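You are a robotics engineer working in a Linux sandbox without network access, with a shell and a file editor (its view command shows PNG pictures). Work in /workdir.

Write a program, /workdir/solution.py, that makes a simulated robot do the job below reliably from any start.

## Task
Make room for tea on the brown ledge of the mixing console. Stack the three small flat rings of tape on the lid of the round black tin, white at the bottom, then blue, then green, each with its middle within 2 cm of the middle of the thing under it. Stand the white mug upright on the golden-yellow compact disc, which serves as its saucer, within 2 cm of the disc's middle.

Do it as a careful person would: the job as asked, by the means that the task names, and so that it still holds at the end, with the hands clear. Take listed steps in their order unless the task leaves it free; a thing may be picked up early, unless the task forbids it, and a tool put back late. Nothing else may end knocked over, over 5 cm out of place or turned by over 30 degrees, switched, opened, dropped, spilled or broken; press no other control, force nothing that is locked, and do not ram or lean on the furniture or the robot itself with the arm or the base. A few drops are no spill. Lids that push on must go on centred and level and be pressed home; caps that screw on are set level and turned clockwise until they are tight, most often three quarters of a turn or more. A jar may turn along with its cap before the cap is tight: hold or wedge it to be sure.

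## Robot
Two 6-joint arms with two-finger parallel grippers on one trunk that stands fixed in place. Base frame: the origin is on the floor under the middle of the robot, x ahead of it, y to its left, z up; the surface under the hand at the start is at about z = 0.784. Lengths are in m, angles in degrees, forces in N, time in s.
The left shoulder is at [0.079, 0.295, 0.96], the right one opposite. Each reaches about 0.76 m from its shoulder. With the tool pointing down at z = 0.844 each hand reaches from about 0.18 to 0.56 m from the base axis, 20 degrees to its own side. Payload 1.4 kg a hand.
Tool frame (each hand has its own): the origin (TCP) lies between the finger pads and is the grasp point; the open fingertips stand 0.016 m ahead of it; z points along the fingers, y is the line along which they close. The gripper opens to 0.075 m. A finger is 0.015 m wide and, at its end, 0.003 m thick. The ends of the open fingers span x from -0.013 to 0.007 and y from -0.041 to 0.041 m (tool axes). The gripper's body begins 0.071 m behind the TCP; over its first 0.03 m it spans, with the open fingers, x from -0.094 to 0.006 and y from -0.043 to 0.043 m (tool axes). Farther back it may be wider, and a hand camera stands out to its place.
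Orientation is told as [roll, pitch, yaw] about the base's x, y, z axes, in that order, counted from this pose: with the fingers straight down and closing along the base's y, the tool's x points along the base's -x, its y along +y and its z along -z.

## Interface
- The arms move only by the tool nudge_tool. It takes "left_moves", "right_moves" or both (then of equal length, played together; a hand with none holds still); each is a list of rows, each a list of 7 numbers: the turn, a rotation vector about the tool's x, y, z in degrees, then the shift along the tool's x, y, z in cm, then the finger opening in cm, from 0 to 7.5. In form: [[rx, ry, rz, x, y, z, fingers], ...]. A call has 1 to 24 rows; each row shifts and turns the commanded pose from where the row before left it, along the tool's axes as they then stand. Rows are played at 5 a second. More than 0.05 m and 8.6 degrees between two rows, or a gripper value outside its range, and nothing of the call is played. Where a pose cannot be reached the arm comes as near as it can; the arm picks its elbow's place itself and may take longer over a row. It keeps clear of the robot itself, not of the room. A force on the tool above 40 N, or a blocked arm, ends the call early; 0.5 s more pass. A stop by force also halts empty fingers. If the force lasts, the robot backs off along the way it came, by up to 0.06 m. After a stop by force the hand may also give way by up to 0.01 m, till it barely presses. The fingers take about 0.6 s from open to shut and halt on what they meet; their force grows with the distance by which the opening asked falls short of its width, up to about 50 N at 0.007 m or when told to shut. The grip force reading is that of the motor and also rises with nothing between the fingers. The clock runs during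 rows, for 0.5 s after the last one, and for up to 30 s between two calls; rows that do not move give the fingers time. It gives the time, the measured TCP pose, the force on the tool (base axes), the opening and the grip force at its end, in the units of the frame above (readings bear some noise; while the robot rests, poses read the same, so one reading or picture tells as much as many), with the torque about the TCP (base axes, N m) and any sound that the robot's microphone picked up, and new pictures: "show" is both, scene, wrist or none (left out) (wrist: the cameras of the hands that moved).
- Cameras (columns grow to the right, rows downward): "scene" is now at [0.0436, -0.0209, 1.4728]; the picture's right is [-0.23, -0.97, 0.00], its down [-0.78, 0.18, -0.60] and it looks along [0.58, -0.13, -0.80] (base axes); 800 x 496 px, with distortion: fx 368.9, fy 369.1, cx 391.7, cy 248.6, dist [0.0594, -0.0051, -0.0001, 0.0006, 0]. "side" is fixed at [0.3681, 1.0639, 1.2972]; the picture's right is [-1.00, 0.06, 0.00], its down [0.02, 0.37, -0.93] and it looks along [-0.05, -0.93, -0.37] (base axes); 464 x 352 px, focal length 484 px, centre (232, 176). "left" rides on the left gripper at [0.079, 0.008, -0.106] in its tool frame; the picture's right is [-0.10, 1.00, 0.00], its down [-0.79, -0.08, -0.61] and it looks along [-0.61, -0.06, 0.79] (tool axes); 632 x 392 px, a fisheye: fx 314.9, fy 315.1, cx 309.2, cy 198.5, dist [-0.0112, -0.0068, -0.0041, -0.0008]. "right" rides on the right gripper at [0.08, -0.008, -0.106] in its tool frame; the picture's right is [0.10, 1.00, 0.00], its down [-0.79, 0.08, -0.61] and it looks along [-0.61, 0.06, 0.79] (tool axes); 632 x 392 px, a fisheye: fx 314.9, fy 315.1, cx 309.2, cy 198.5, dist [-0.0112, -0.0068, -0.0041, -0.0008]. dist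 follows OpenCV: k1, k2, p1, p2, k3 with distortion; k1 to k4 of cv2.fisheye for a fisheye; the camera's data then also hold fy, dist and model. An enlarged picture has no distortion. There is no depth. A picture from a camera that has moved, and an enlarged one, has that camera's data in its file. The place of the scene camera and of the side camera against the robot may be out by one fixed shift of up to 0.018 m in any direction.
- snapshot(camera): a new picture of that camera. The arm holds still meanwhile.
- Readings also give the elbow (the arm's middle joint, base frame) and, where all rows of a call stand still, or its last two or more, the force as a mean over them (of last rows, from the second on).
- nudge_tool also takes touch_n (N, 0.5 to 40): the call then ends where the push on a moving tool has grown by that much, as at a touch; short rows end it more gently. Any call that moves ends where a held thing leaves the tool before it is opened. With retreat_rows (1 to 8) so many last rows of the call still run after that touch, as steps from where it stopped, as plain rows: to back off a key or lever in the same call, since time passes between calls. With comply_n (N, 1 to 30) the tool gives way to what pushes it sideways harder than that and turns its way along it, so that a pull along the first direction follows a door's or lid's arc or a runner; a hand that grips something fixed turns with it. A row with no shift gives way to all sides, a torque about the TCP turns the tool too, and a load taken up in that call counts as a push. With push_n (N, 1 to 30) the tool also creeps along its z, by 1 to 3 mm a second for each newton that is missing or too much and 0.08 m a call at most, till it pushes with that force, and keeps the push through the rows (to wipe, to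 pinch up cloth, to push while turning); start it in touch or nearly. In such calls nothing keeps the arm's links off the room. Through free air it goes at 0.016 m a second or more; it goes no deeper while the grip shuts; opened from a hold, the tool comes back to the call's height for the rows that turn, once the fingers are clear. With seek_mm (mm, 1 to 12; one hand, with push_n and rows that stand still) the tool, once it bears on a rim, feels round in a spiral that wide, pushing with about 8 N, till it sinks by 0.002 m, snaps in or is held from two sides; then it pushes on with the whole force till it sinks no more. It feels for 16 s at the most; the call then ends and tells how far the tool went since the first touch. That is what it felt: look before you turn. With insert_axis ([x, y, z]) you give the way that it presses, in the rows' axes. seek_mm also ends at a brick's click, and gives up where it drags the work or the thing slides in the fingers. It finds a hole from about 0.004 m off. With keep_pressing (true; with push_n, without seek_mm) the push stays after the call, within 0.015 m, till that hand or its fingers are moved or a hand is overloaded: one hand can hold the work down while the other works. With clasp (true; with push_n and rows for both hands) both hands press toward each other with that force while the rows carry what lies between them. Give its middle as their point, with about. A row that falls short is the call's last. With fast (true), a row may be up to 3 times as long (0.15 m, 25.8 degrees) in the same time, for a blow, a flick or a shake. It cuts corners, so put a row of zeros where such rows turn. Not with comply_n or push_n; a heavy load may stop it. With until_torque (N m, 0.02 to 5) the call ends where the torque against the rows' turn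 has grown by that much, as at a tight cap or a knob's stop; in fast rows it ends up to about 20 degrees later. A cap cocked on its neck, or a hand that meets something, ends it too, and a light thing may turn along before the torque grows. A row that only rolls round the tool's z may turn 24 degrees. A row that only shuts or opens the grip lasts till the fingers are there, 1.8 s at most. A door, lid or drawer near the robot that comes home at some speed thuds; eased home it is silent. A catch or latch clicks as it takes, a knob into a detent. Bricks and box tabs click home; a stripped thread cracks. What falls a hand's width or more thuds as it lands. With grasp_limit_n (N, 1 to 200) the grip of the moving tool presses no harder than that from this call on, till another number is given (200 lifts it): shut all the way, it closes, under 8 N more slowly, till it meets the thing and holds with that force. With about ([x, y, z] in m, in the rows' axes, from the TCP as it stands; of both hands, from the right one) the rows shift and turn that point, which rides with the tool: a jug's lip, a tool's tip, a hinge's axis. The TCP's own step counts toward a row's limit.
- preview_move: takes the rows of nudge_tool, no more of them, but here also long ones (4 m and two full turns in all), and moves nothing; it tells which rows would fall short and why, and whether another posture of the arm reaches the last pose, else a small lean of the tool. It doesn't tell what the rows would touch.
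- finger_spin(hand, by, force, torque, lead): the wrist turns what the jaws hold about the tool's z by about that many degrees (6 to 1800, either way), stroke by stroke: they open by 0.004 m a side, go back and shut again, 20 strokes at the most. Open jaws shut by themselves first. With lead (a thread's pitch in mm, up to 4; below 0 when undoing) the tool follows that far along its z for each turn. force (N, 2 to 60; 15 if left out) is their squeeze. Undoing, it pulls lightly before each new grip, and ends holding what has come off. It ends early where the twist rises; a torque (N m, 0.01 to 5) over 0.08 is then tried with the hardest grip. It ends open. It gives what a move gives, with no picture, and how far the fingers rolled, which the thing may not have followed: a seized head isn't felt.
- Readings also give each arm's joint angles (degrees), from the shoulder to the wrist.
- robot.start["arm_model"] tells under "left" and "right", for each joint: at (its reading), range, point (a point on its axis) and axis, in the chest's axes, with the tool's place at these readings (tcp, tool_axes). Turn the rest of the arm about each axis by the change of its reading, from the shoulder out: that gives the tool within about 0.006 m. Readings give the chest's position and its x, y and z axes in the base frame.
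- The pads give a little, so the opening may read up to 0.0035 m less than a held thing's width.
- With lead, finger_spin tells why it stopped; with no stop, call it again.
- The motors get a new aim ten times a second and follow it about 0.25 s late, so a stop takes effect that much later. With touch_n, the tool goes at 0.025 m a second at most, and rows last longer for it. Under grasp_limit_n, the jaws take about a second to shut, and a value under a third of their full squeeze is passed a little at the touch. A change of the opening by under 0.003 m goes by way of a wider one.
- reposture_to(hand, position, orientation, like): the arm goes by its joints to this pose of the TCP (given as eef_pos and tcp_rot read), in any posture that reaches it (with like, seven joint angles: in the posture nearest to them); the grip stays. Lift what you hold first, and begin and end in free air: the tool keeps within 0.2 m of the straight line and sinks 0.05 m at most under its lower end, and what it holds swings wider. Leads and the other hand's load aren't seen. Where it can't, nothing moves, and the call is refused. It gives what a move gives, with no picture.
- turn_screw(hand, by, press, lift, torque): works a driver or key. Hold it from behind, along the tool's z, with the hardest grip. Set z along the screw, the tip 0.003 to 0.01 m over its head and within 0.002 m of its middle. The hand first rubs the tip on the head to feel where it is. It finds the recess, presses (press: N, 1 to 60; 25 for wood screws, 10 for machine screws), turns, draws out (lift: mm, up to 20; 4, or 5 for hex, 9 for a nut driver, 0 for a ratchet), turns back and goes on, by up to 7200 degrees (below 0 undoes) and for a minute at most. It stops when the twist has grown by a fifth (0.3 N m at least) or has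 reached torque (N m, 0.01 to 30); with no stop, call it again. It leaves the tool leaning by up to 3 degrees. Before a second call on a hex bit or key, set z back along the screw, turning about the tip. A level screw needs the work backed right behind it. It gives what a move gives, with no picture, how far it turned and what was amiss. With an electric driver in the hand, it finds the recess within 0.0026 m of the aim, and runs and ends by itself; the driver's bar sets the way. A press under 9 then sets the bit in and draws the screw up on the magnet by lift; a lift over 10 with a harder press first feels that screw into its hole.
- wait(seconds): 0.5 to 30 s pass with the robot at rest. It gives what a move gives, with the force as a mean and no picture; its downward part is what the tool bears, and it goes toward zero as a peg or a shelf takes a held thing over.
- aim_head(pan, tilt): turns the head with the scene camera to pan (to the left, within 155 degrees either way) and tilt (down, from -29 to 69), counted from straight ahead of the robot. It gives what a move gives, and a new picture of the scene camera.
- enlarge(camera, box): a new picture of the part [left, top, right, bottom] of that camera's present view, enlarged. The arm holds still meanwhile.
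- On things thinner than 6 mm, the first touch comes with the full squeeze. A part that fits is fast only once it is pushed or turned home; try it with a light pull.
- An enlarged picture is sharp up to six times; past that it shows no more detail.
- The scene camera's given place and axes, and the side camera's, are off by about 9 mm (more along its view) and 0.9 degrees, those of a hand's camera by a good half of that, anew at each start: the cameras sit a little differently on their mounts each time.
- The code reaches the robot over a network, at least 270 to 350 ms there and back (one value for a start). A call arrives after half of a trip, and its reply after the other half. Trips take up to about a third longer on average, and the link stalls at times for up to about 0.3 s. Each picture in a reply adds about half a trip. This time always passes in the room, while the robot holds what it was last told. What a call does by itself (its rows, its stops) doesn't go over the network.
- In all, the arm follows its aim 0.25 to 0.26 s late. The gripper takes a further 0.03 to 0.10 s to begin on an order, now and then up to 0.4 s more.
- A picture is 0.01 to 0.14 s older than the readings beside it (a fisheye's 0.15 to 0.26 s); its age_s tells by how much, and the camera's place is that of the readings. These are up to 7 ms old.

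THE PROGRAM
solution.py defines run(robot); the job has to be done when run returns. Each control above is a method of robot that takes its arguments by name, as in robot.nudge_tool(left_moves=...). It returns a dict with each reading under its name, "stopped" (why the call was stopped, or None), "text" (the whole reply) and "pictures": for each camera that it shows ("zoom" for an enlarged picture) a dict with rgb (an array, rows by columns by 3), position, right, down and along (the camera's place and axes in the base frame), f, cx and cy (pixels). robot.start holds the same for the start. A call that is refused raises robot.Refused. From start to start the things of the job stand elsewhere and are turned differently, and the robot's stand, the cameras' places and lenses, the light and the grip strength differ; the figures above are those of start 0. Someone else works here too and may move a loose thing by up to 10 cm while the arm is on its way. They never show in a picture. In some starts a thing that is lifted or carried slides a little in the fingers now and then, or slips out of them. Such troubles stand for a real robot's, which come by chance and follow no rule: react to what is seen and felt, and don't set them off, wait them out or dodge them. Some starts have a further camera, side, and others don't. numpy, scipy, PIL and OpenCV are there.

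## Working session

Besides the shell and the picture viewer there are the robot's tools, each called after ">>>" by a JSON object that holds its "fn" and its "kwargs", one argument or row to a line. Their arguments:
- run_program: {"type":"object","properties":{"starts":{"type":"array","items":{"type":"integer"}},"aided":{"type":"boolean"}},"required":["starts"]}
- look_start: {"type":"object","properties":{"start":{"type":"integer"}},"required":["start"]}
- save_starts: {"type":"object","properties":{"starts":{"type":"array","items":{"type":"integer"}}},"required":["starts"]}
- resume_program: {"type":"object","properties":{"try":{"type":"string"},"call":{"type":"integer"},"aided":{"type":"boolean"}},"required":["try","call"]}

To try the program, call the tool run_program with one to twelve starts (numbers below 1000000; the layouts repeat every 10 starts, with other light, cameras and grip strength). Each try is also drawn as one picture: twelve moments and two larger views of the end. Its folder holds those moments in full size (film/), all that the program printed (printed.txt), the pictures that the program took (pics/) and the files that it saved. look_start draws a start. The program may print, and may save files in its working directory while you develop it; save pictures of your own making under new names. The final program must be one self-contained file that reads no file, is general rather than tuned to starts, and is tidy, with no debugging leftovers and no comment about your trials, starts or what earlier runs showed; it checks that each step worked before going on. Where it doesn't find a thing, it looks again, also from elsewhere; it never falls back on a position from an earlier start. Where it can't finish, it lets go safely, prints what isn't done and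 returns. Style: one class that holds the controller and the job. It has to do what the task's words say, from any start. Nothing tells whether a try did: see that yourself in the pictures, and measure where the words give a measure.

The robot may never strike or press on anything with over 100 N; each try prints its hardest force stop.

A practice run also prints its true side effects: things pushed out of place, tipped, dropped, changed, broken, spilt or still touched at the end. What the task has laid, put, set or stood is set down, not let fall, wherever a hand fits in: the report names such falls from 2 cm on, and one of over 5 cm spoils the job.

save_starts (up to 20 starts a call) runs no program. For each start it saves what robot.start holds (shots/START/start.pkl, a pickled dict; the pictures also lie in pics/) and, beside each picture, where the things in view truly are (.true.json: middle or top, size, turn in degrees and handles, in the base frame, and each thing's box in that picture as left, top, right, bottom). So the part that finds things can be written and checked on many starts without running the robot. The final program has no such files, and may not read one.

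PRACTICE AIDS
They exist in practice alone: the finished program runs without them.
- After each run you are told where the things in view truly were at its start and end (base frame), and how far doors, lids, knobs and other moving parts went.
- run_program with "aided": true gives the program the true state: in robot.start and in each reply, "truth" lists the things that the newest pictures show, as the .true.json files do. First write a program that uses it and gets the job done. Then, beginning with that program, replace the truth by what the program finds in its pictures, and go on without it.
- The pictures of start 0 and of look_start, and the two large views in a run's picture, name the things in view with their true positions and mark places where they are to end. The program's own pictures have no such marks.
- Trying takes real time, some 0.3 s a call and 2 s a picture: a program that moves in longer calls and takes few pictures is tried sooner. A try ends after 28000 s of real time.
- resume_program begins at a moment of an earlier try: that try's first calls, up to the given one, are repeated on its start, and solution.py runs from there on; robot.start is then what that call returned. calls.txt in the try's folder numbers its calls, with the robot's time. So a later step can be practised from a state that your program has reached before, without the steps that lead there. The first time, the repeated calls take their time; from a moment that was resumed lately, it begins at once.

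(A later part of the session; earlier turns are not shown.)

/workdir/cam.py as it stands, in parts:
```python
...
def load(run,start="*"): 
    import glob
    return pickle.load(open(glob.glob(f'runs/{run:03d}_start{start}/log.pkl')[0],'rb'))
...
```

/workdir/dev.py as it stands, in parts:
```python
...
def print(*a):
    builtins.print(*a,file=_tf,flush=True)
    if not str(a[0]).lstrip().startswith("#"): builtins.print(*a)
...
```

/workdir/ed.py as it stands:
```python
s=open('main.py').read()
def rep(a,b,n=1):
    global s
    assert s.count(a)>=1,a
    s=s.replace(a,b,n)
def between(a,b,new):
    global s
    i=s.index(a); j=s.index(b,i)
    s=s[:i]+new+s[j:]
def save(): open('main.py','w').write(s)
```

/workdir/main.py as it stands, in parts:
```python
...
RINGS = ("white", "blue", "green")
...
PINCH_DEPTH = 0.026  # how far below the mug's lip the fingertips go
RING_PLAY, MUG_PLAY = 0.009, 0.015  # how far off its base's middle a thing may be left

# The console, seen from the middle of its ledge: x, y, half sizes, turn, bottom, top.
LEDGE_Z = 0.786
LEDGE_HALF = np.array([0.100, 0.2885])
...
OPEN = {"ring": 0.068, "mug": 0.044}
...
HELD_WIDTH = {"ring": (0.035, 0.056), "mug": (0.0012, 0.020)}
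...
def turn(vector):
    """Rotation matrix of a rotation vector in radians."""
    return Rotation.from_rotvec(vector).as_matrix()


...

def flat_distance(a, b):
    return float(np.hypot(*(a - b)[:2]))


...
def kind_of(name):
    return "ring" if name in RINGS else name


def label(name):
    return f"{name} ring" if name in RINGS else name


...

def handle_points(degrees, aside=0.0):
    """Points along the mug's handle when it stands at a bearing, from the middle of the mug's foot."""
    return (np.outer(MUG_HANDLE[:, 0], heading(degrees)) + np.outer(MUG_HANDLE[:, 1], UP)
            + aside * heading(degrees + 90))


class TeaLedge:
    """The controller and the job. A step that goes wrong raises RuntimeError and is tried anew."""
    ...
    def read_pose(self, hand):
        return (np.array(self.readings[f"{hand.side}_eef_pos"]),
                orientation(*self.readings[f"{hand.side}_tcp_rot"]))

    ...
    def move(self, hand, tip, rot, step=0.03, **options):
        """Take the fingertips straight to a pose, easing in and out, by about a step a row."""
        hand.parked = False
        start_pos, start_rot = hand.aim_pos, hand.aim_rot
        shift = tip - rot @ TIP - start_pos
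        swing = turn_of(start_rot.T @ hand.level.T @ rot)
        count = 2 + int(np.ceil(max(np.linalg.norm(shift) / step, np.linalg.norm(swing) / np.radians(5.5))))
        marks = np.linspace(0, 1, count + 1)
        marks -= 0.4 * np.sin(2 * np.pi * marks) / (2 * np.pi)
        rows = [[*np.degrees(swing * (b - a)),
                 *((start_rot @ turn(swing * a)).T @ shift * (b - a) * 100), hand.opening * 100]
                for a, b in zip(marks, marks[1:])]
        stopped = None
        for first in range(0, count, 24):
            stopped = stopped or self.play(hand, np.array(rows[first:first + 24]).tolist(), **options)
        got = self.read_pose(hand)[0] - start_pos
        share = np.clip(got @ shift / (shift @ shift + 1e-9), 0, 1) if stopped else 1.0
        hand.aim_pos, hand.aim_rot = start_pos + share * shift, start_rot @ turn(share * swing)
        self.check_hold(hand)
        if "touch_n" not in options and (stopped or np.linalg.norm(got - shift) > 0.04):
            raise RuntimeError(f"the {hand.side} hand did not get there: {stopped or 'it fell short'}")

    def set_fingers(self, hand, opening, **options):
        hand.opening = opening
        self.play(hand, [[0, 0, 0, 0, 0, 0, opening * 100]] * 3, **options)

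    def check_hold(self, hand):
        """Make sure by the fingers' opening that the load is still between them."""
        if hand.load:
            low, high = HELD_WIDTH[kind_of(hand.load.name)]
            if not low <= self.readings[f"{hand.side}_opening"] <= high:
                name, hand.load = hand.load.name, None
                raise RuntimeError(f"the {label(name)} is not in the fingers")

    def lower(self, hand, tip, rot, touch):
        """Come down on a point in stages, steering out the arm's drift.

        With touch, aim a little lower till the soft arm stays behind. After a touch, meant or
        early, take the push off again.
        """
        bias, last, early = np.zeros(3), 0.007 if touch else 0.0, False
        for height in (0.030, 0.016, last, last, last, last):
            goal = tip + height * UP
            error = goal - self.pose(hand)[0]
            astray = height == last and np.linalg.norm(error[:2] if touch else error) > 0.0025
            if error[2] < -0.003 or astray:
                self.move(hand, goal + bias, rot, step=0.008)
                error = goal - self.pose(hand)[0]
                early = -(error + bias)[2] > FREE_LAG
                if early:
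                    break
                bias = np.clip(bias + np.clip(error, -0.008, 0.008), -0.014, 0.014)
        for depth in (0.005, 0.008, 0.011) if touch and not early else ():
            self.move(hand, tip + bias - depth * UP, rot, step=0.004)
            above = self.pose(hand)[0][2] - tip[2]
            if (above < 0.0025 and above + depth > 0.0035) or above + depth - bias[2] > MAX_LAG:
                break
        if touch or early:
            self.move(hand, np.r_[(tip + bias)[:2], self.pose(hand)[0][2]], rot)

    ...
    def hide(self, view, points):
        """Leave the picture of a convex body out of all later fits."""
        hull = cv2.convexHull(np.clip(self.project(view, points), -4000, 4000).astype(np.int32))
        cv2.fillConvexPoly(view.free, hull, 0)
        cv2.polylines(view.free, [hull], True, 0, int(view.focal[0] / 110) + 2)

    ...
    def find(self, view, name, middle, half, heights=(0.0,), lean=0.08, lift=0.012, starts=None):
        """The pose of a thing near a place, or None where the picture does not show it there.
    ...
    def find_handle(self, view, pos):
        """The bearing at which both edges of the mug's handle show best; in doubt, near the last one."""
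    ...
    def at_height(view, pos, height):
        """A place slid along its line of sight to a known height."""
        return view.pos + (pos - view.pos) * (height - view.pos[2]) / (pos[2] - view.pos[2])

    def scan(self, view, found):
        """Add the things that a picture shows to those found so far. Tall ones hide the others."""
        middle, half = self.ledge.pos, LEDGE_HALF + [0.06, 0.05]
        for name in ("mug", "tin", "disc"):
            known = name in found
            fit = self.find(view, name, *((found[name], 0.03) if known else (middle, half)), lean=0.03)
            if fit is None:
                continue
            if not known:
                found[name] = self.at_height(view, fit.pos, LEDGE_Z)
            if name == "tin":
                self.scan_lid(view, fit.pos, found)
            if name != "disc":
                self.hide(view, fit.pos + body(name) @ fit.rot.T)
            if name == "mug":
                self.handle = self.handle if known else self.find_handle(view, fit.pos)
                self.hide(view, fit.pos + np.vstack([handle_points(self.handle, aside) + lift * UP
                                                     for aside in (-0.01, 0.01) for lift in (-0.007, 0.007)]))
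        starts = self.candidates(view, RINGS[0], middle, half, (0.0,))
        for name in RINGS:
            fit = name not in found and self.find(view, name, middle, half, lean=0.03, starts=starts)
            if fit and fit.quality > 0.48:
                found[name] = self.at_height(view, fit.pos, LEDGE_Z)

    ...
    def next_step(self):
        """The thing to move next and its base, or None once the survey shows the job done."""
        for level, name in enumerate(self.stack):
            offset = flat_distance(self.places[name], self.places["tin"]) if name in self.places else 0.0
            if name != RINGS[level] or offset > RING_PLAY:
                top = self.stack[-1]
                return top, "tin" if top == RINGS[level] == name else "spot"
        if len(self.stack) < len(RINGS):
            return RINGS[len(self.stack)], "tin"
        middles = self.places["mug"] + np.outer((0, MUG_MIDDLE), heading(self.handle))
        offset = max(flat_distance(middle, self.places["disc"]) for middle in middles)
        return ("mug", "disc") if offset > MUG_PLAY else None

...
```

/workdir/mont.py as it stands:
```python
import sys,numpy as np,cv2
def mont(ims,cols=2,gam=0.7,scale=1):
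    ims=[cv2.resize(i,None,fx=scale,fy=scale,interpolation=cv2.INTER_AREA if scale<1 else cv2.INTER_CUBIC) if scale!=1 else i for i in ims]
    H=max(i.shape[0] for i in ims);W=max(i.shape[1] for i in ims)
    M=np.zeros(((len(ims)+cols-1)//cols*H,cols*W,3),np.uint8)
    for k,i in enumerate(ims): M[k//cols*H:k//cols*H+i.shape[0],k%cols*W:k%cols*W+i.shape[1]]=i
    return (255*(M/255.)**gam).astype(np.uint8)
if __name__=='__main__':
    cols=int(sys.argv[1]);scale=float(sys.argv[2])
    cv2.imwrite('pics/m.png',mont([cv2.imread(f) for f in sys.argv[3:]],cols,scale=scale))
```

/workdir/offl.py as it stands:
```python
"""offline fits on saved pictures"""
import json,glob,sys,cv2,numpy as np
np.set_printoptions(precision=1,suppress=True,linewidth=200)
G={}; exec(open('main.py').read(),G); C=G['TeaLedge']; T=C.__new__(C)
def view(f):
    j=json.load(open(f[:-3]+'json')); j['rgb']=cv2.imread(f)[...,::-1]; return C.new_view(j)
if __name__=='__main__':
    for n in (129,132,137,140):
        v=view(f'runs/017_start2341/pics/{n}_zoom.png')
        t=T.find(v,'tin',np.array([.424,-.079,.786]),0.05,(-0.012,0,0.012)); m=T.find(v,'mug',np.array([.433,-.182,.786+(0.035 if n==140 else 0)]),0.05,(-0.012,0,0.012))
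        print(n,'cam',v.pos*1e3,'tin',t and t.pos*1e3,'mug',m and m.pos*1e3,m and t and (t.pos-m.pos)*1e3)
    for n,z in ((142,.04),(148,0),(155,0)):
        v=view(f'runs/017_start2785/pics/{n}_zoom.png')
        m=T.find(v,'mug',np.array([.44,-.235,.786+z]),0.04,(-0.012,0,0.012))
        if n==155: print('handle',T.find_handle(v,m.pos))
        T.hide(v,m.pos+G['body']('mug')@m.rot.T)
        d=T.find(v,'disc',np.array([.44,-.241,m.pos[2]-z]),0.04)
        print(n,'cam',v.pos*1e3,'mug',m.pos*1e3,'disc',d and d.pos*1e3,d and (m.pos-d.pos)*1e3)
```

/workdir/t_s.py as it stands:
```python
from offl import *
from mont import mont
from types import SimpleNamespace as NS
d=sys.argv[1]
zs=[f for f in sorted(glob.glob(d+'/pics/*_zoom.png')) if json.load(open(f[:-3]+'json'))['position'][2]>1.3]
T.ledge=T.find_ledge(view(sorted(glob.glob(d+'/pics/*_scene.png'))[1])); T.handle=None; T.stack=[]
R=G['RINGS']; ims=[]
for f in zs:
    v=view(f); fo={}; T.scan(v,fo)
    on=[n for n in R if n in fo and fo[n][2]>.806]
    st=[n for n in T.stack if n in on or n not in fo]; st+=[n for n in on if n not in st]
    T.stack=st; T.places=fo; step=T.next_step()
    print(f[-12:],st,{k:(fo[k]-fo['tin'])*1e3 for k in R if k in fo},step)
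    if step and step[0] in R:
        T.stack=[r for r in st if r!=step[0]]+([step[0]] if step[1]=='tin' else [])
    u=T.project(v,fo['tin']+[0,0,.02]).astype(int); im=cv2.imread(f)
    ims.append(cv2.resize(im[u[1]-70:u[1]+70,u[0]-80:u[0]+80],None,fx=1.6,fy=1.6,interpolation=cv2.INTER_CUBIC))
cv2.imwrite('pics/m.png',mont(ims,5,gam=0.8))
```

View /workdir/pics/m.png

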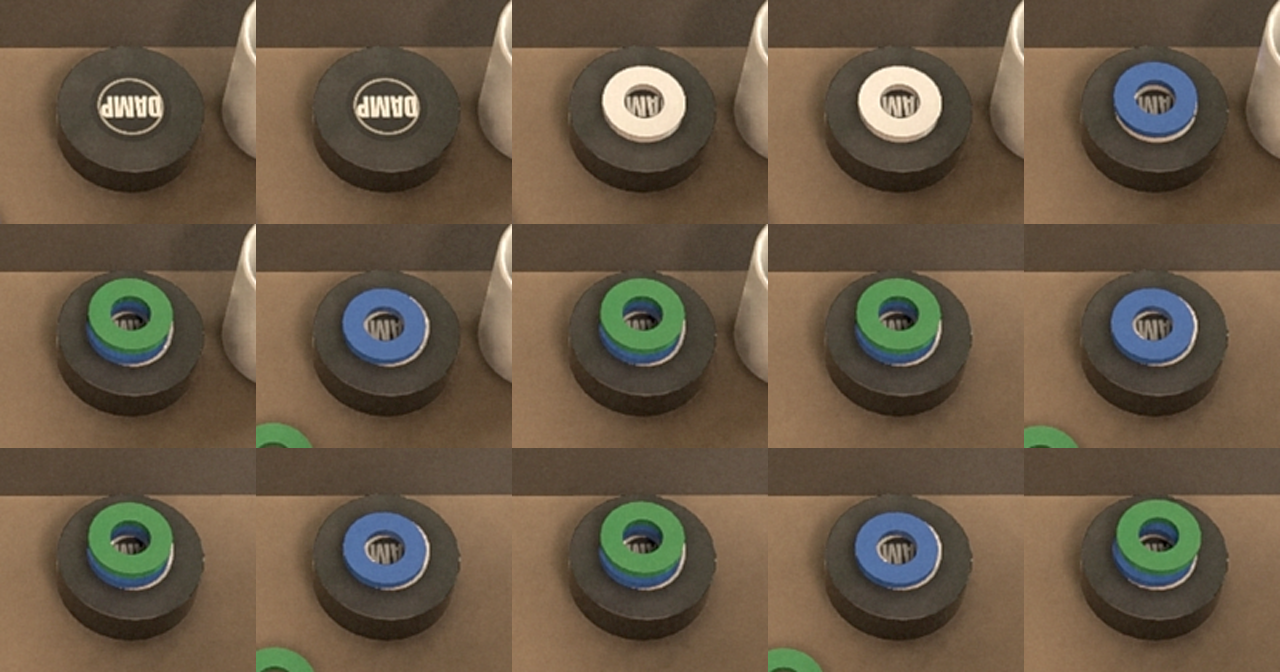

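```bash
cd /workdir && grep -rhoE "stopped in row[^\"]{0,220}" runs/*/printed.txt runs/*/calls.txt 2>/dev/null | sed -E 's/[0-9]+(\.[0-9]+)?/N/g' | sort | uniq -c | sort -rn | head; cat stacked.py; cat faults.py | head -60; cat dev.py | head -60
```

```text
      2 stopped in row N (left hand): the force on the tool changed by as much as was asked; the commanded pose now lies on the row's line, as far along as the tool got
      1 stopped in row N (right hand): the held thing left the tool; the commanded pose is now the measured one.

_init=TeaLedge.__init__
def _i(s,r):
    _init(s,r); s.stack=list(RINGS)
TeaLedge.__init__=_i

# ======== fault injection (development only) ========
import os
def _inject(T, faults):
    done=set()
    def once(f):
        if f in faults and f not in done:
            done.add(f); print('INJECT',f); return True
    def drop(self,hand):
        k=f"{hand.side}_moves"
        w=RELEASE[kind_of(hand.load.name)]*100
        self.readings.update(self.robot.nudge_tool(**{k:[[0,0,0,0,0,0,w]]*2}))
        hand.opening=w/100; l,hand.load=hand.load,None; self.rise(hand,self.pose(hand)[0][2]+0.03); self.set_fingers(hand,0.0); hand.load=l
        self.check_hold(hand)
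    oroute=T.route
    def route(self,hand,tip,rot):
        poses=oroute(self,hand,tip,rot); n=hand.load.name
        for share in (0,30,60,80,90):
            if once('slip_%s_%d'%(n,share)):
                self.rise(hand,poses[0][0][2]); a=self.pose(hand)[0]
                self.move(hand,a+(poses[-1][0]-a)*share/100,poses[-1][1] if share>50 else self.pose(hand)[1],step=0.016)
                drop(self,hand)
        for f in faults:
            if f.startswith('drop_'+n) and tip[2]>LEDGE_Z+0.045 and once(f):
                d=float(f.split('_')[2])/1000; ang=float(f.split('_')[3])
                self.rise(hand,poses[0][0][2])
                self.move(hand,poses[-1][0]+d*heading(ang),poses[-1][1],step=0.016)
                drop(self,hand)
        return poses
    T.route=route
    oplace=T.place
    def place(self,base,grip):
        n=grip.hand.load.name
        for tag,d in (('a',(0.03,0.07,0)),('b',(-0.02,-0.08,0))):
            if base!='spot' and once('moved_%s_%s'%(n,tag)):
                self.places[base]=self.places[base]+d
        return oplace(self,base,grip)
    T.place=place
    obear=T.bear_on
    def bear(self,hand,base,rot):
        n=hand.load.name
        if once('fail_'+n): raise RuntimeError('injected')
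        r=obear(self,hand,base,rot)
        if r and once('off_'+n):
            t,R=self.pose(hand); self.move(hand,t+0.012*UP,R); self.move(hand,t+[0.004,0.016,0.012],R); self.lower(hand,t+[0.004,0.016,0],R,touch=True)
        return r
    T.bear_on=bear
    ohead=T.head_view; cnt=[0]
    def head(self,*a):
        v=ohead(self,*a); cnt[0]+=1
        if 'blind' in faults and cnt[0] in (1,2,6,7): print('INJECT blind'); return None
        return v
    T.head_view=head
    onext=T.next_step
    def nxt(self):
        s=onext(self)
        if s and s[0]=='white' and once('order'): return 'green','tin'
        return s
    T.next_step=nxt
_run=run


# ======== development wrapper (not part of the final program) ========
import pickle, traceback, time
np.set_printoptions(precision=4, suppress=True, linewidth=200)
class _Log:
    def __init__(s, r): s.r=r; s.start=r.start; s.Refused=r.Refused; s.log=[('start',{},dict(r.start))]
    def __getattr__(s, k):
        def f(**a):
            o=getattr(s.r,k)(**a); s.log.append((k,a,dict(o))); return o
        return f
import builtins
_tf=open("trace.txt","w")
def print(*a):
    builtins.print(*a,file=_tf,flush=True)
    if not str(a[0]).lstrip().startswith("#"): builtins.print(*a)
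def _trace(T, verbose=True):
    def wrap(n, fmt):
        f=getattr(T,n)
        def g(self,*a,**k):
            t=time.process_time()
            try: r=f(self,*a,**k)
            except RuntimeError as e:
                print('   #%d %s raised %s'%(len(self.robot.log)-1,n,e)); raise
            m=fmt(self,r,*a,**k)
            if m: print('#%d t%.0f %s %s (%.1fs)'%(len(self.robot.log)-1,self.readings['clock'],n,m,time.process_time()-t))
            return r
        setattr(T,n,g)
    mm=lambda v:np.round(np.asarray(v)*1000,1)
    def truth(self):
        for k,a,o in self.robot.log[::-1]:
            if o.get('truth'): return o['truth']
    def st(self,h):
        R=self.readings; s=h.side
        return 'tip %s F %s op %.4f %.0fN'%(mm(self.pose(h)[0]),R[s+'_ft_force'],R[s+'_opening'],R[s+'_grasp_force'])
    wrap('survey',lambda s,r:'%s stack %s handle %s ledge %s %.0f'%({k:mm(v).round().astype(int).tolist() for k,v in s.places.items()},s.stack,s.handle,mm(s.ledge.pos),bearing(s.ledge.rot[:,0])))
    wrap('as_surveyed',lambda s,r,*a:str(r))
    wrap('plan',lambda s,r,n,*g:'%s %s'%(n,r and 'cost %.1f %s tilt %d yaw %.0f side %d'%(r.cost,r.hand.side,r.tilt,r.yaw,r.side)))
    wrap('find_mount',lambda s,r,*a:'%s %s'%(mm(r[0]),np.degrees(turn_of(r[1])).round(1)))
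    def fs(s,r,h,n,near,*a,**k):
        if r is None: return '%s NONE'%n
        tip,rot=s.pose(h); f=heading(bearing(-rot[:,0])); d=r-tip; F=s._fit
        return '%s moved %s rel(f,l,z) %s level %s q %.2f seen %.2f'%(n,mm(r-near),mm([d@f,d@np.cross(UP,f),d[2]]),np.degrees(turn_of(h.level))[:2].round(1),F.quality,F.seen)
    def ff(s,r,*a,**k):
        s._last=r
        if r is not None: s._fit=r
    wrap('find',ff); wrap('sight',fs)
    def fl(s,r,h,v):
        tip,rot=s.pose(h); f=heading(bearing(-rot[:,0])); d=rot@h.load.foot; a=np.degrees(rot@h.load.axis); F=s._last
        return '     load (f,l,z) %s lean(f,l) %.1f %.1f %s'%(mm([d@f,d@np.cross(UP,f),d[2]]),a@f,a@np.cross(UP,f),F and 'q %.2f seen %.2f'%(F.quality,F.seen))
    wrap('sight_load',fl)
    wrap('route',lambda s,r,*a:str([mm(p).round().tolist() for p,_ in r]))
    wrap('lower',lambda s,r,h,tip,*a,**k:'err %s %s'%(mm(s.pose(h)[0]-tip),st(s,h)))
    wrap('set_fingers',lambda s,r,h,*a,**k:st(s,h))
    wrap('rise',lambda s,r,h,*a,**k:st(s,h))
    wrap('play',lambda s,r,h,*a,**k:r and 'changed by as much' not in r and 'STOP '+r)
_trace(TeaLedge)
def run(robot):
    r=_Log(robot)
    try: TeaLedge(r).run()
```

```bash
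cd /workdir && cat > e8.py <<'EOF'
from ed import *
rep('''RING_PLAY, MUG_PLAY = 0.009, 0.015  # how far off its base's middle a thing may be left
''','''RING_PLAY, MUG_PLAY = 0.009, 0.015  # how far off its base's middle a thing may be left
COVERED_PLAY = 0.016  # the same for a ring under another, which shows too little to be measured as well
''')
rep('''        hand.aim_pos, hand.aim_rot = start_pos + share * shift, start_rot @ turn(share * swing)
''','''        hand.aim_pos, hand.aim_rot = start_pos + share * shift, start_rot @ turn(share * swing)
        if stopped and "commanded pose is now the measured one" in stopped:
            hand.aim_pos, hand.aim_rot = self.read_pose(hand)
''')
between('    def check_hold(','    def lower(','''    def check_hold(self, hand):
        """Make sure by the fingers' opening that the load is between them. Open them if it is not."""
        if hand.load:
            name, kind = hand.load.name, kind_of(hand.load.name)
            low, high = HELD_WIDTH[kind]
            if not low <= self.readings[f"{hand.side}_opening"] <= high:
                hand.load = None
                self.set_fingers(hand, OPEN[kind])
                raise RuntimeError(f"the {label(name)} is not in the fingers")

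''')
rep('''        try:
            self.check_hold(hand)
        except RuntimeError:
            self.set_fingers(hand, OPEN[kind])
            raise
''','''        self.check_hold(hand)
''')
rep('''        middle, half = self.ledge.pos, LEDGE_HALF + [0.06, 0.05]
''','''        middle, half, mug = self.ledge.pos, LEDGE_HALF + [0.06, 0.05], None
''')
rep('''            if fit is None:
                continue
            if not known:
''','''            if fit is None and name == "disc" and mug is not None:  # under the mug, little of it shows
                fit = self.find(view, name, mug, 0.07, lean=0.02, lift=0.001)
            if fit is None:
                continue
            if not known:
''')
rep('''                self.handle = self.handle if known else self.find_handle(view, fit.pos)
                self.hide(view, fit.pos + np.vstack([handle_points(self.handle, aside) + lift * UP
                                                     for aside in (-0.01, 0.01) for lift in (-0.007, 0.007)]))
''','''                mug = fit.pos
                self.handle = self.handle if known else self.find_handle(view, mug)
                self.hide(view, mug + np.vstack([handle_points(self.handle, aside) + lift * UP
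                                                 for aside in (-0.01, 0.01) for lift in (-0.005, 0.005)]))
''')
between('''        for level, name in enumerate(self.stack):
            offset =''','''        if len(self.stack) < len(RINGS):''','''        for level, name in enumerate(self.stack):
            top, pos = self.stack[-1], self.places.get(name, self.places["tin"])
            offset = max(flat_distance(pos, self.places[other]) for other in ("tin", top))
            if name != RINGS[level] or offset > (RING_PLAY if name == top else COVERED_PLAY):
                return top, "tin" if top == RINGS[level] == name else "spot"
''')
save()
EOF
python e8.py && awk 'length>110{print FILENAME": "FNR}' main.py
cat > t_dm.py <<'EOF'
"""is the disc found with a mug masked at various offsets over it?"""
from offl import *
from multiprocessing import Pool
import itertools
UP=G['UP']
def job(a):
    f,dxy=a; v0=view(f)
    d=T.find(v0,'disc',np.array([*dxy,.786]),0.05,lean=0.03); out=[]
    for dx in range(-60,61,15):
        row=''
        for dy in range(-60,61,15):
            v=view(f); v.tensors=v0.tensors; mug=d.pos+[dx*1e-3,dy*1e-3,0.002]
            T.hide(v,mug+G['body']('mug'))
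            T.hide(v,mug+np.vstack([G['handle_points'](-95,a)+l*UP for a in (-.01,.01) for l in (-.005,.005)]))
            fit=T.find(v,'disc',mug,0.07,lean=0.02,lift=0.001)
            row+='  --' if fit is None else '%4.0f'%(1e3*G['flat_distance'](T.at_height(v,fit.pos,.786),T.at_height(v,d.pos,.786)))
        out.append(row)
    return out
if __name__=='__main__':
    J=[('runs/018_start4555/pics/006_zoom.png',(.44,-.241)),('runs/018_start4111/pics/006_zoom.png',(.39,-.309)),('runs/018_start4000/pics/006_zoom.png',(.407,-.187)),('runs/018_start4333/pics/006_zoom.png',(.49,-.189))]
    for rows in zip(*Pool(2).map(job,J)): print('  |'.join(rows))
EOF
python t_dm.py; python t_d.py | grep mug; python t_s.py runs/018_start4111 | cut -c1-14,100- | head -8
```

```text
139 {'mug': array([ 433.4, -203.9,  786. ]), 'tin': array([421.2,  -3.2, 786. ]), 'green': array([423.8,  -4.3, 830. ]), 'white': array([416.1,  -3.9, 816. ]), 'disc': array([ 434. , -232.3,  786. ])} -100.0
141 {'mug': array([ 432.6, -202.9,  786. ]), 'tin': array([420.9,  -2.6, 786. ]), 'green': array([423.4,  -3.7, 830. ]), 'disc': array([ 433.1, -231.3,  786. ])} -100.0
006_zoom.png [n': array([-106.5,  -14.6,    0. ])} ('white', 'tin')
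014_zoom.png [n': array([-106.6,  -14.6,    0. ])} ('white', 'tin')
052_zoom.png [green': array([-106.5,  -14.6,    0. ])} ('blue', 'tin')
060_zoom.png [green': array([-106.5,  -14.6,    0. ])} ('blue', 'tin')
094_zoom.png [   0. ])} ('green', 'tin')
130_zoom.png [2. , 44. ])} ('mug', 'disc')
168_zoom.png [0. ])} ('green', 'tin')
201_zoom.png [2.2, 44. ])} ('mug', 'disc')multiprocessing.pool.RemoteTraceback: 
"""
Traceback (most recent call last):
  File "/workdir/t_dm.py", line 7, in job
    f,dxy=a; v0=view(f)
                ~~~~^^^
  File "/workdir/offl.py", line 6, in view
    j=json.load(open(f[:-3]+'json')); j['rgb']=cv2.imread(f)[...,::-1]; return C.new_view(j)
                ~~~~^^^^^^^^^^^^^^^
FileNotFoundError: [Errno 2] No such file or directory: 'runs/018_start4555/pics/006_zoom.json'
"""

The above exception was the direct cause of the following exception:

Traceback (most recent call last):
  File "/workdir/t_dm.py", line 21, in <module>
    for rows in zip(*Pool(2).map(job,J)): print('  |'.join(rows))
                     ~~~~~~~~~~~^^^^^^^
FileNotFoundError: [Errno 2] No such file or directory: 'runs/018_start4555/pics/006_zoom.json'
```

```bash
cd /workdir && sed -i "s|f,dxy=a; v0=view(f)|f,dxy=a; f=sorted(glob.glob(f[:-12]+'*_zoom.png'))[0]; v0=view(f)|" t_dm.py && python t_dm.py
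```

```text
   0   0   0   0   0   0   0   0   0  |   0   0   0   0   0   1   0   0   0  |   0   0   0   0   0   0   0   0   0  |   0   0   0   0   0   0  48   0   0
   0   0   0   0   0   1  --   2   0  |   0   0   0   0   1   1   1  42   0  |   0   0   0   0   0   0  --   0   0  |   0   0   0   0   0   0  --   0   0
   0   0   0   0   0   0   1   0   0  |   0   0   0   0   0   0   1   1   0  |   0   0   0   0   0   0  --   0   0  |   0   0   0   0   0  --  --   0   0
   0   0   0   0   0   0   0   0   0  |   0   0   0   0   0   0   0   0   0  |   0   0   0   0   0   0   0   0   0  |   0   0   0   0   0   0   0   0   0
   0   0   0   0   0   0   0   0   0  |   0   0   0   0   0   0   0   0   0  |   0   0   0   0   0   0   0   0   0  |   0   0   0   0   0   1   0   0   0
   0   0   0   0   0   0   0   0   0  |   0   0   0   0   0   0   0   0   0  |   0   0   0   0   0   0   0   0   0  |   0   0   0   0   0   0   0   0   0
   0   0   0   0   0   0   0   0   0  |   0   0   0   0   0   0   0   0   0  |   0   0   0   0   0   0   0   0   0  |   0   0   0   0   0   0   0   0   0
   0   0   0   0   0   0   0   0   0  |   0   0   0   0   0   0   0   0   0  |   0   0   0   0   0   0   0   0   0  |   0   0   0   0   0   0   0   0   0
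   0   0   0   0   0   0   0   0   0  |   0   0   0   0   0   0   0   0   0  |   0   0   0   0   0   0   0   0   0  |   0   0   0   0   0   0   0   0   0
```

```bash
cd /workdir && cat main.py stacked.py dev.py > solution.py && tail -8 dev.py
```

```text
    wrap('set_fingers',lambda s,r,h,*a,**k:st(s,h))
    wrap('rise',lambda s,r,h,*a,**k:st(s,h))
    wrap('play',lambda s,r,h,*a,**k:r and 'changed by as much' not in r and 'STOP '+r)
_trace(TeaLedge)
def run(robot):
    r=_Log(robot)
    try: TeaLedge(r).run()
    finally: pickle.dump(r.log,open('log.pkl','wb'))
```

>>> {"fn": "resume_program", "kwargs": {
  "try": "018_start4555",
  "call": 111
}}

```text
start 4555: the program ran to its end; ended at 284 s after 34 calls; force stops 0; side effects: none; picture: runs/019_start4555/film.png
truly, at the start (base frame, m): splicing tape middle [0.489, 0.135, 0.789], turned -58.0 degrees; drum damper tin middle [0.428, -0.011, 0.801], turned -85.0 degrees; splicing tape middle [0.371, 0.109, 0.789], turned 82.0 degrees; splicing tape middle [0.398, -0.129, 0.789], turned -70.0 degrees; mug middle [0.521, -0.182, 0.835], turned -90.0 degrees; blank disc middle [0.44, -0.241, 0.787], turned -90.0 degrees; number pad key middle [0.386, 0.462, 0.791], slid to -0.0 (shut 0.0, open 0.002); number pad key middle [0.386, 0.48, 0.791], slid to -0.0 (shut 0.0, open 0.002); number pad key middle [0.386, 0.499, 0.791], slid to -0.0 (shut 0.0, open 0.002); number pad key middle [0.405, 0.462, 0.791], slid to -0.0 (shut 0.0, open 0.002); number pad key middle [0.405, 0.48, 0.791], slid to -0.0 (shut 0.0, open 0.002); number pad key middle [0.386, 0.518, 0.791], slid to -0.0 (shut 0.0, open 0.002); number pad key middle [0.405, 0.499, 0.791], slid to -0.0 (shut 0.0, open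 0.002); number pad key middle [0.424, 0.462, 0.791], slid to -0.0 (shut 0.0, open 0.002); number pad key middle [0.405, 0.518, 0.791], slid to -0.0 (shut 0.0, open 0.002); number pad key middle [0.424, 0.48, 0.791], slid to -0.0 (shut 0.0, open 0.002)
truly, at the end (base frame, m): splicing tape middle [0.427, -0.011, 0.819], turned -78.0 degrees; drum damper tin middle [0.428, -0.011, 0.801], turned -85.0 degrees; splicing tape middle [0.429, -0.013, 0.826], turned 63.0 degrees; splicing tape middle [0.43, -0.012, 0.833], turned -79.0 degrees; mug middle [0.439, -0.25, 0.835], turned -103.0 degrees; blank disc middle [0.441, -0.24, 0.787], turned -90.0 degrees; number pad key middle [0.386, 0.462, 0.791], slid to -0.0 (shut 0.0, open 0.002); number pad key middle [0.386, 0.48, 0.791], slid to -0.0 (shut 0.0, open 0.002); number pad key middle [0.386, 0.499, 0.791], slid to -0.0 (shut 0.0, open 0.002); number pad key middle [0.386, 0.518, 0.791], slid to -0.0 (shut 0.0, open 0.002); number pad key middle [0.405, 0.462, 0.791], slid to -0.0 (shut 0.0, open 0.002); number pad key middle [0.405, 0.48, 0.791], slid to -0.0 (shut 0.0, open 0.002); number pad key middle [0.405, 0.499, 0.791], slid to -0.0 (shut 0.0, open 0.002); east key middle [0.386, 0.544, 0.791], slid to -0.0 (shut 0.0, open 0.002); number pad key middle [0.405, 0.518, 0.791], slid to -0.0 (shut 0.0, open 0.002); number pad key middle [0.424, 0.462, 0.791], slid to -0.0 (shut 0.0, open 0.002)
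truly, parts that move: number pad key slides from 0 (shut) to 2 (open) mm: -0 at the start, -0 to -0 on the way, -0 at the end; east key slides from 0 (shut) to 2 (open) mm: -0 at the start, -0 to -0 on the way, -0 at the end; shift button slides from 0 (shut) to 2 (open) mm: -0 at the start, -0 to -0 on the way, -0 at the end; volume controller cut button slides from 0 (shut) to 2 (open) mm: -0 at the start, -0 to -0 on the way, -0 at the end; talkback button slides from 0 (shut) to 2 (open) mm: -0 at the start, -0 to -0 on the way, -0 at the end; volume controller trim knob turns from 0 (shut) to 270 (open) degrees: 162 at the start, 162 to 162 on the way, 162 at the end; mono button slides from 0 (shut) to 2 (open) mm: -0 at the start, -0 to -0 on the way, -0 at the end; dim button slides from 0 (shut) to 2 (open) mm: -0 at the start, -0 to -0 on the way, -0 at the end
Done: the rings are stacked on the tin and the mug stands on the disc.
```

```bash
cd /workdir && cat > blind_disc.py <<'EOF'

_find=TeaLedge.find; _blind=[True]
def _f(s,view,name,*a,**k):
    if _blind[0] and name=='disc' and view.pos[2]>1.3: return None
    return _find(s,view,name,*a,**k)
TeaLedge.find=_f
_rel=TeaLedge.release
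def _r(s,h):
    _blind[0]=False; return _rel(s,h)
TeaLedge.release=_r
EOF
cat main.py stacked.py blind_disc.py dev.py > solution.py && python -c "import ast;ast.parse(open('solution.py').read())" && grep -c COVERED_PLAY main.py
```

```text
2
```

>>> {"fn": "resume_program", "kwargs": {
  "try": "018_start4555",
  "call": 111
}}

```text
start 4555: the program ran to its end; ended at 302 s after 41 calls; force stops 0; side effects: none; picture: runs/020_start4555/film.png
truly, at the start (base frame, m): splicing tape middle [0.489, 0.135, 0.789], turned -58.0 degrees; drum damper tin middle [0.428, -0.011, 0.801], turned -85.0 degrees; splicing tape middle [0.371, 0.109, 0.789], turned 82.0 degrees; splicing tape middle [0.398, -0.129, 0.789], turned -70.0 degrees; mug middle [0.521, -0.182, 0.835], turned -90.0 degrees; blank disc middle [0.44, -0.241, 0.787], turned -90.0 degrees; number pad key middle [0.386, 0.462, 0.791], slid to -0.0 (shut 0.0, open 0.002); number pad key middle [0.386, 0.48, 0.791], slid to -0.0 (shut 0.0, open 0.002); number pad key middle [0.386, 0.499, 0.791], slid to -0.0 (shut 0.0, open 0.002); number pad key middle [0.405, 0.462, 0.791], slid to -0.0 (shut 0.0, open 0.002); number pad key middle [0.405, 0.48, 0.791], slid to -0.0 (shut 0.0, open 0.002); number pad key middle [0.386, 0.518, 0.791], slid to -0.0 (shut 0.0, open 0.002); number pad key middle [0.405, 0.499, 0.791], slid to -0.0 (shut 0.0, open 0.002); number pad key middle [0.424, 0.462, 0.791], slid to -0.0 (shut 0.0, open 0.002); number pad key middle [0.405, 0.518, 0.791], slid to -0.0 (shut 0.0, open 0.002); number pad key middle [0.424, 0.48, 0.791], slid to -0.0 (shut 0.0, open 0.002)
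truly, at the end (base frame, m): splicing tape middle [0.427, -0.011, 0.819], turned -78.0 degrees; drum damper tin middle [0.428, -0.011, 0.801], turned -85.0 degrees; splicing tape middle [0.429, -0.013, 0.826], turned 63.0 degrees; splicing tape middle [0.43, -0.012, 0.833], turned -79.0 degrees; mug middle [0.433, -0.254, 0.835], turned -101.0 degrees; blank disc middle [0.438, -0.243, 0.787], turned -87.0 degrees; number pad key middle [0.386, 0.462, 0.791], slid to -0.0 (shut 0.0, open 0.002); number pad key middle [0.386, 0.48, 0.791], slid to -0.0 (shut 0.0, open 0.002); number pad key middle [0.386, 0.499, 0.791], slid to -0.0 (shut 0.0, open 0.002); number pad key middle [0.386, 0.518, 0.791], slid to -0.0 (shut 0.0, open 0.002); number pad key middle [0.405, 0.462, 0.791], slid to -0.0 (shut 0.0, open 0.002); number pad key middle [0.405, 0.48, 0.791], slid to -0.0 (shut 0.0, open 0.002); number pad key middle [0.405, 0.499, 0.791], slid to -0.0 (shut 0.0, open 0.002); east key middle [0.386, 0.544, 0.791], slid to -0.0 (shut 0.0, open 0.002); number pad key middle [0.405, 0.518, 0.791], slid to -0.0 (shut 0.0, open 0.002); number pad key middle [0.424, 0.462, 0.791], slid to -0.0 (shut 0.0, open 0.002)
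truly, parts that move: number pad key slides from 0 (shut) to 2 (open) mm: -0 at the start, -0 to -0 on the way, -0 at the end; east key slides from 0 (shut) to 2 (open) mm: -0 at the start, -0 to -0 on the way, -0 at the end; shift button slides from 0 (shut) to 2 (open) mm: -0 at the start, -0 to -0 on the way, -0 at the end; volume controller cut button slides from 0 (shut) to 2 (open) mm: -0 at the start, -0 to -0 on the way, -0 at the end; talkback button slides from 0 (shut) to 2 (open) mm: -0 at the start, -0 to -0 on the way, -0 at the end; volume controller trim knob turns from 0 (shut) to 270 (open) degrees: 162 at the start, 162 to 162 on the way, 162 at the end; equaliser bass a gain knob turns from 0 (shut) to 270 (open) degrees: 135 at the start, 135 to 135 on the way, 135 at the end; equaliser mid a gain knob turns from 0 (shut) to 270 (open) degrees: 135 at the start, 135 to 135 on the way, 135 at the end
Done: the rings are stacked on the tin and the mug stands on the disc.
```

```bash
cd /workdir && cp main.py main_v8.py && cp main.py solution.py && grep -cE "pickle|open\(|INJECT|_blind" solution.py; awk 'length>110' solution.py; python -c "import solution"
```

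```text
0
```

>>> {"fn": "run_program", "kwargs": {
  "starts": [6010,6121,6232,6343,6454,6565,6676,6787,6898,6909,7015,7131]
}}

```text
start 6010: the program ran to its end; ended at 233 s after 122 calls; force stops 0; side effects: none; picture: runs/021_start6010/film.png
truly, at the start (base frame, m): splicing tape middle [0.471, 0.234, 0.789], turned -42.0 degrees; drum damper tin middle [0.475, 0.13, 0.801], turned -90.0 degrees; splicing tape middle [0.366, 0.209, 0.789], turned 131.0 degrees; splicing tape middle [0.405, 0.031, 0.789], turned -65.0 degrees; mug middle [0.513, -0.013, 0.834], turned -90.0 degrees; blank disc middle [0.407, -0.187, 0.787], turned 31.0 degrees; shift button middle [0.36, 0.334, 0.789], slid to -0.0 (shut 0.0, open 0.002); volume controller cut button middle [0.591, 0.289, 0.828], slid to -0.0 (shut 0.0, open 0.002); trackpad middle [0.432, 0.422, 0.79], turned -91.0 degrees; talkback button middle [0.578, 0.332, 0.796], slid to -0.0 (shut 0.0, open 0.002); volume controller trim knob middle [0.631, 0.289, 0.841], turned to 162.0 degrees (shut 0.0, open 270.0); volume controller middle [0.624, 0.289, 0.818], turned -90.0 degrees; mono button middle [0.559, 0.39, 0.792], slid to -0.0 (shut 0.0, open 0.002); laptop middle [0.585, -0.335, 0.944], turned -137.0 degrees; dim button middle [0.596, 0.389, 0.8], slid to -0.0 (shut 0.0, open 0.002); number pad key middle [0.386, 0.512, 0.791], slid to -0.0 (shut 0.0, open 0.002)
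truly, at the end (base frame, m): splicing tape middle [0.476, 0.128, 0.819], turned -54.0 degrees; drum damper tin middle [0.475, 0.129, 0.801], turned -90.0 degrees; splicing tape middle [0.477, 0.128, 0.826], turned 115.0 degrees; splicing tape middle [0.476, 0.129, 0.833], turned -70.0 degrees; mug middle [0.406, -0.196, 0.835], turned -110.0 degrees; blank disc middle [0.407, -0.187, 0.787], turned 31.0 degrees; shift button middle [0.36, 0.334, 0.789], slid to -0.0 (shut 0.0, open 0.002); number pad key middle [0.386, 0.512, 0.791], slid to -0.0 (shut 0.0, open 0.002); number pad key middle [0.386, 0.53, 0.791], slid to -0.0 (shut 0.0, open 0.002); number pad key middle [0.405, 0.512, 0.791], slid to -0.0 (shut 0.0, open 0.002); number pad key middle [0.386, 0.549, 0.791], slid to -0.0 (shut 0.0, open 0.002); number pad key middle [0.405, 0.53, 0.791], slid to -0.0 (shut 0.0, open 0.002); number pad key middle [0.386, 0.568, 0.791], slid to -0.0 (shut 0.0, open 0.002); trackpad middle [0.432, 0.422, 0.79], turned -91.0 degrees; number pad key middle [0.405, 0.549, 0.791], slid to -0.0 (shut 0.0, open 0.002); number pad key middle [0.424, 0.512, 0.791], slid to -0.0 (shut 0.0, open 0.002)
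truly, parts that move: shift button slides from 0 (shut) to 2 (open) mm: -0 at the start, -0 to -0 on the way, -0 at the end; volume controller cut button slides from 0 (shut) to 2 (open) mm: -0 at the start, -0 to -0 on the way, -0 at the end; talkback button slides from 0 (shut) to 2 (open) mm: -0 at the start, -0 to -0 on the way, -0 at the end; volume controller trim knob turns from 0 (shut) to 270 (open) degrees: 162 at the start, 162 to 162 on the way, 162 at the end; mono button slides from 0 (shut) to 2 (open) mm: -0 at the start, -0 to -0 on the way, -0 at the end; dim button slides from 0 (shut) to 2 (open) mm: -0 at the start, -0 to -0 on the way, -0 at the end; number pad key slides from 0 (shut) to 2 (open) mm: -0 at the start, -0 to -0 on the way, -0 at the end; loop button slides from 0 (shut) to 2 (open) mm: -0 at the start, -0 to -0 on the way, -0 at the end
Done: the rings are stacked on the tin and the mug stands on the disc.

start 6121: the program ran to its end; ended at 251 s after 127 calls; force stops 0; side effects: none; picture: runs/021_start6121/film.png
truly, at the start (base frame, m): splicing tape middle [0.395, 0.127, 0.789], turned 119.0 degrees; drum damper tin middle [0.424, -0.079, 0.801], turned 90.0 degrees; splicing tape middle [0.349, 0.031, 0.789], turned 19.0 degrees; splicing tape middle [0.317, -0.094, 0.789], turned 11.0 degrees; mug middle [0.433, -0.198, 0.833], turned -90.0 degrees; blank disc middle [0.39, -0.309, 0.787], turned -90.0 degrees; number pad key middle [0.336, 0.412, 0.791], slid to -0.0 (shut 0.0, open 0.002); number pad key middle [0.336, 0.43, 0.791], slid to -0.0 (shut 0.0, open 0.002); number pad key middle [0.336, 0.449, 0.791], slid to -0.0 (shut 0.0, open 0.002); number pad key middle [0.355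, 0.412, 0.791], slid to -0.0 (shut 0.0, open 0.002); number pad key middle [0.355, 0.43, 0.791], slid to -0.0 (shut 0.0, open 0.002); number pad key middle [0.336, 0.468, 0.791], slid to -0.0 (shut 0.0, open 0.002); number pad key middle [0.355, 0.449, 0.791], slid to -0.0 (shut 0.0, open 0.002); number pad key middle [0.374, 0.412, 0.791], slid to -0.0 (shut 0.0, open 0.002); number pad key middle [0.374, 0.43, 0.791], slid to -0.0 (shut 0.0, open 0.002); number pad key middle [0.355, 0.468, 0.791], slid to -0.0 (shut 0.0, open 0.002)
truly, at the end (base frame, m): splicing tape middle [0.421, -0.078, 0.819], turned 81.0 degrees; drum damper tin middle [0.424, -0.079, 0.801], turned 90.0 degrees; splicing tape middle [0.419, -0.075, 0.826], turned 6.0 degrees; splicing tape middle [0.421, -0.076, 0.833], turned 65.0 degrees; mug middle [0.392, -0.318, 0.835], turned -92.0 degrees; blank disc middle [0.389, -0.309, 0.787], turned -90.0 degrees; number pad key middle [0.336, 0.43, 0.791], slid to -0.0 (shut 0.0, open 0.002); number pad key middle [0.336, 0.412, 0.791], slid to -0.0 (shut 0.0, open 0.002); number pad key middle [0.336, 0.449, 0.791], slid to -0.0 (shut 0.0, open 0.002); number pad key middle [0.336, 0.468, 0.791], slid to -0.0 (shut 0.0, open 0.002); number pad key middle [0.355, 0.43, 0.791], slid to -0.0 (shut 0.0, open 0.002); number pad key middle [0.355, 0.412, 0.791], slid to -0.0 (shut 0.0, open 0.002); east key middle [0.336, 0.494, 0.791], slid to -0.0 (shut 0.0, open 0.002); number pad key middle [0.355, 0.449, 0.791], slid to -0.0 (shut 0.0, open 0.002); number pad key middle [0.355, 0.468, 0.791], slid to -0.0 (shut 0.0, open 0.002); south key middle [0.336, 0.513, 0.791], slid to -0.0 (shut 0.0, open 0.002)
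truly, parts that move: number pad key slides from 0 (shut) to 2 (open) mm: -0 at the start, -0 to -0 on the way, -0 at the end; east key slides from 0 (shut) to 2 (open) mm: -0 at the start, -0 to -0 on the way, -0 at the end; south key slides from 0 (shut) to 2 (open) mm: -0 at the start, -0 to -0 on the way, -0 at the end; shift button slides from 0 (shut) to 2 (open) mm: -0 at the start, -0 to -0 on the way, -0 at the end; volume controller cut button slides from 0 (shut) to 2 (open) mm: -0 at the start, -0 to -0 on the way, -0 at the end; talkback button slides from 0 (shut) to 2 (open) mm: -0 at the start, -0 to -0 on the way, -0 at the end; mono button slides from 0 (shut) to 2 (open) mm: -0 at the start, -0 to -0 on the way, -0 at the end; volume controller trim knob turns from 0 (shut) to 270 (open) degrees: 162 at the start, 162 to 162 on the way, 162 at the end
Trouble: things round the white ring may have been moved.
Done: the rings are stacked on the tin and the mug stands on the disc.

start 6232: the program ran to its end; ended at 272 s after 132 calls; force stops 0; side effects: none; picture: runs/021_start6232/film.png
truly, at the start (base frame, m): splicing tape middle [0.465, 0.193, 0.789], turned 70.0 degrees; drum damper tin middle [0.475, 0.097, 0.801], turned -90.0 degrees; splicing tape middle [0.373, 0.151, 0.789], turned -72.0 degrees; splicing tape middle [0.39, -0.028, 0.789], turned 147.0 degrees; mug middle [0.515, -0.029, 0.834], turned -90.0 degrees; blank disc middle [0.401, -0.208, 0.787], turned 28.0 degrees; number pad key middle [0.386, 0.48, 0.791], slid to -0.0 (shut 0.0, open 0.002); number pad key middle [0.386, 0.462, 0.791], slid to -0.0 (shut 0.0, open 0.002); number pad key middle [0.386, 0.499, 0.791], slid to -0.0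 (shut 0.0, open 0.002); number pad key middle [0.386, 0.518, 0.791], slid to -0.0 (shut 0.0, open 0.002); east key middle [0.386, 0.544, 0.791], slid to -0.0 (shut 0.0, open 0.002); number pad key middle [0.405, 0.48, 0.791], slid to -0.0 (shut 0.0, open 0.002); number pad key middle [0.405, 0.462, 0.791], slid to -0.0 (shut 0.0, open 0.002); number pad key middle [0.405, 0.499, 0.791], slid to -0.0 (shut 0.0, open 0.002); number pad key middle [0.405, 0.518, 0.791], slid to -0.0 (shut 0.0, open 0.002); south key middle [0.386, 0.563, 0.791], slid to -0.0 (shut 0.0, open 0.002)
truly, at the end (base frame, m): splicing tape middle [0.479, 0.094, 0.819], turned 89.0 degrees; drum damper tin middle [0.475, 0.097, 0.801], turned -90.0 degrees; splicing tape middle [0.477, 0.096, 0.826], turned -86.0 degrees; splicing tape middle [0.477, 0.097, 0.833], turned 136.0 degrees; mug middle [0.398, -0.221, 0.835], turned -112.0 degrees; blank disc middle [0.401, -0.208, 0.787], turned 28.0 degrees; number pad key middle [0.386, 0.462, 0.791], slid to -0.0 (shut 0.0, open 0.002); number pad key middle [0.386, 0.48, 0.791], slid to -0.0 (shut 0.0, open 0.002); number pad key middle [0.386, 0.499, 0.791], slid to -0.0 (shut 0.0, open 0.002); number pad key middle [0.386, 0.518, 0.791], slid to -0.0 (shut 0.0, open 0.002); number pad key middle [0.405, 0.462, 0.791], slid to -0.0 (shut 0.0, open 0.002); number pad key middle [0.405, 0.48, 0.791], slid to -0.0 (shut 0.0, open 0.002); number pad key middle [0.405, 0.499, 0.791], slid to -0.0 (shut 0.0, open 0.002); east key middle [0.386, 0.544, 0.791], slid to -0.0 (shut 0.0, open 0.002); shift button middle [0.36, 0.284, 0.789], slid to -0.0 (shut 0.0, open 0.002); number pad key middle [0.405, 0.518, 0.791], slid to -0.0 (shut 0.0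, open 0.002)
truly, parts that move: number pad key slides from 0 (shut) to 2 (open) mm: -0 at the start, -0 to -0 on the way, -0 at the end; east key slides from 0 (shut) to 2 (open) mm: -0 at the start, -0 to -0 on the way, -0 at the end; south key slides from 0 (shut) to 2 (open) mm: -0 at the start, -0 to -0 on the way, -0 at the end; shift button slides from 0 (shut) to 2 (open) mm: -0 at the start, -0 to -0 on the way, -0 at the end; volume controller cut button slides from 0 (shut) to 2 (open) mm: -0 at the start, -0 to -0 on the way, -0 at the end; talkback button slides from 0 (shut) to 2 (open) mm: -0 at the start, -0 to -0 on the way, -0 at the end; mono button slides from 0 (shut) to 2 (open) mm: -0 at the start, -0 to -0 on the way, -0 at the end; volume controller trim knob turns from 0 (shut) to 270 (open) degrees: 162 at the start, 162 to 162 on the way, 162 at the end
Trouble: the blue ring is no longer where it was.
Done: the rings are stacked on the tin and the mug stands on the disc.

start 6343: the program ran to its end; ended at 279 s after 133 calls; force stops 0; side effects: none; picture: runs/021_start6343/film.png
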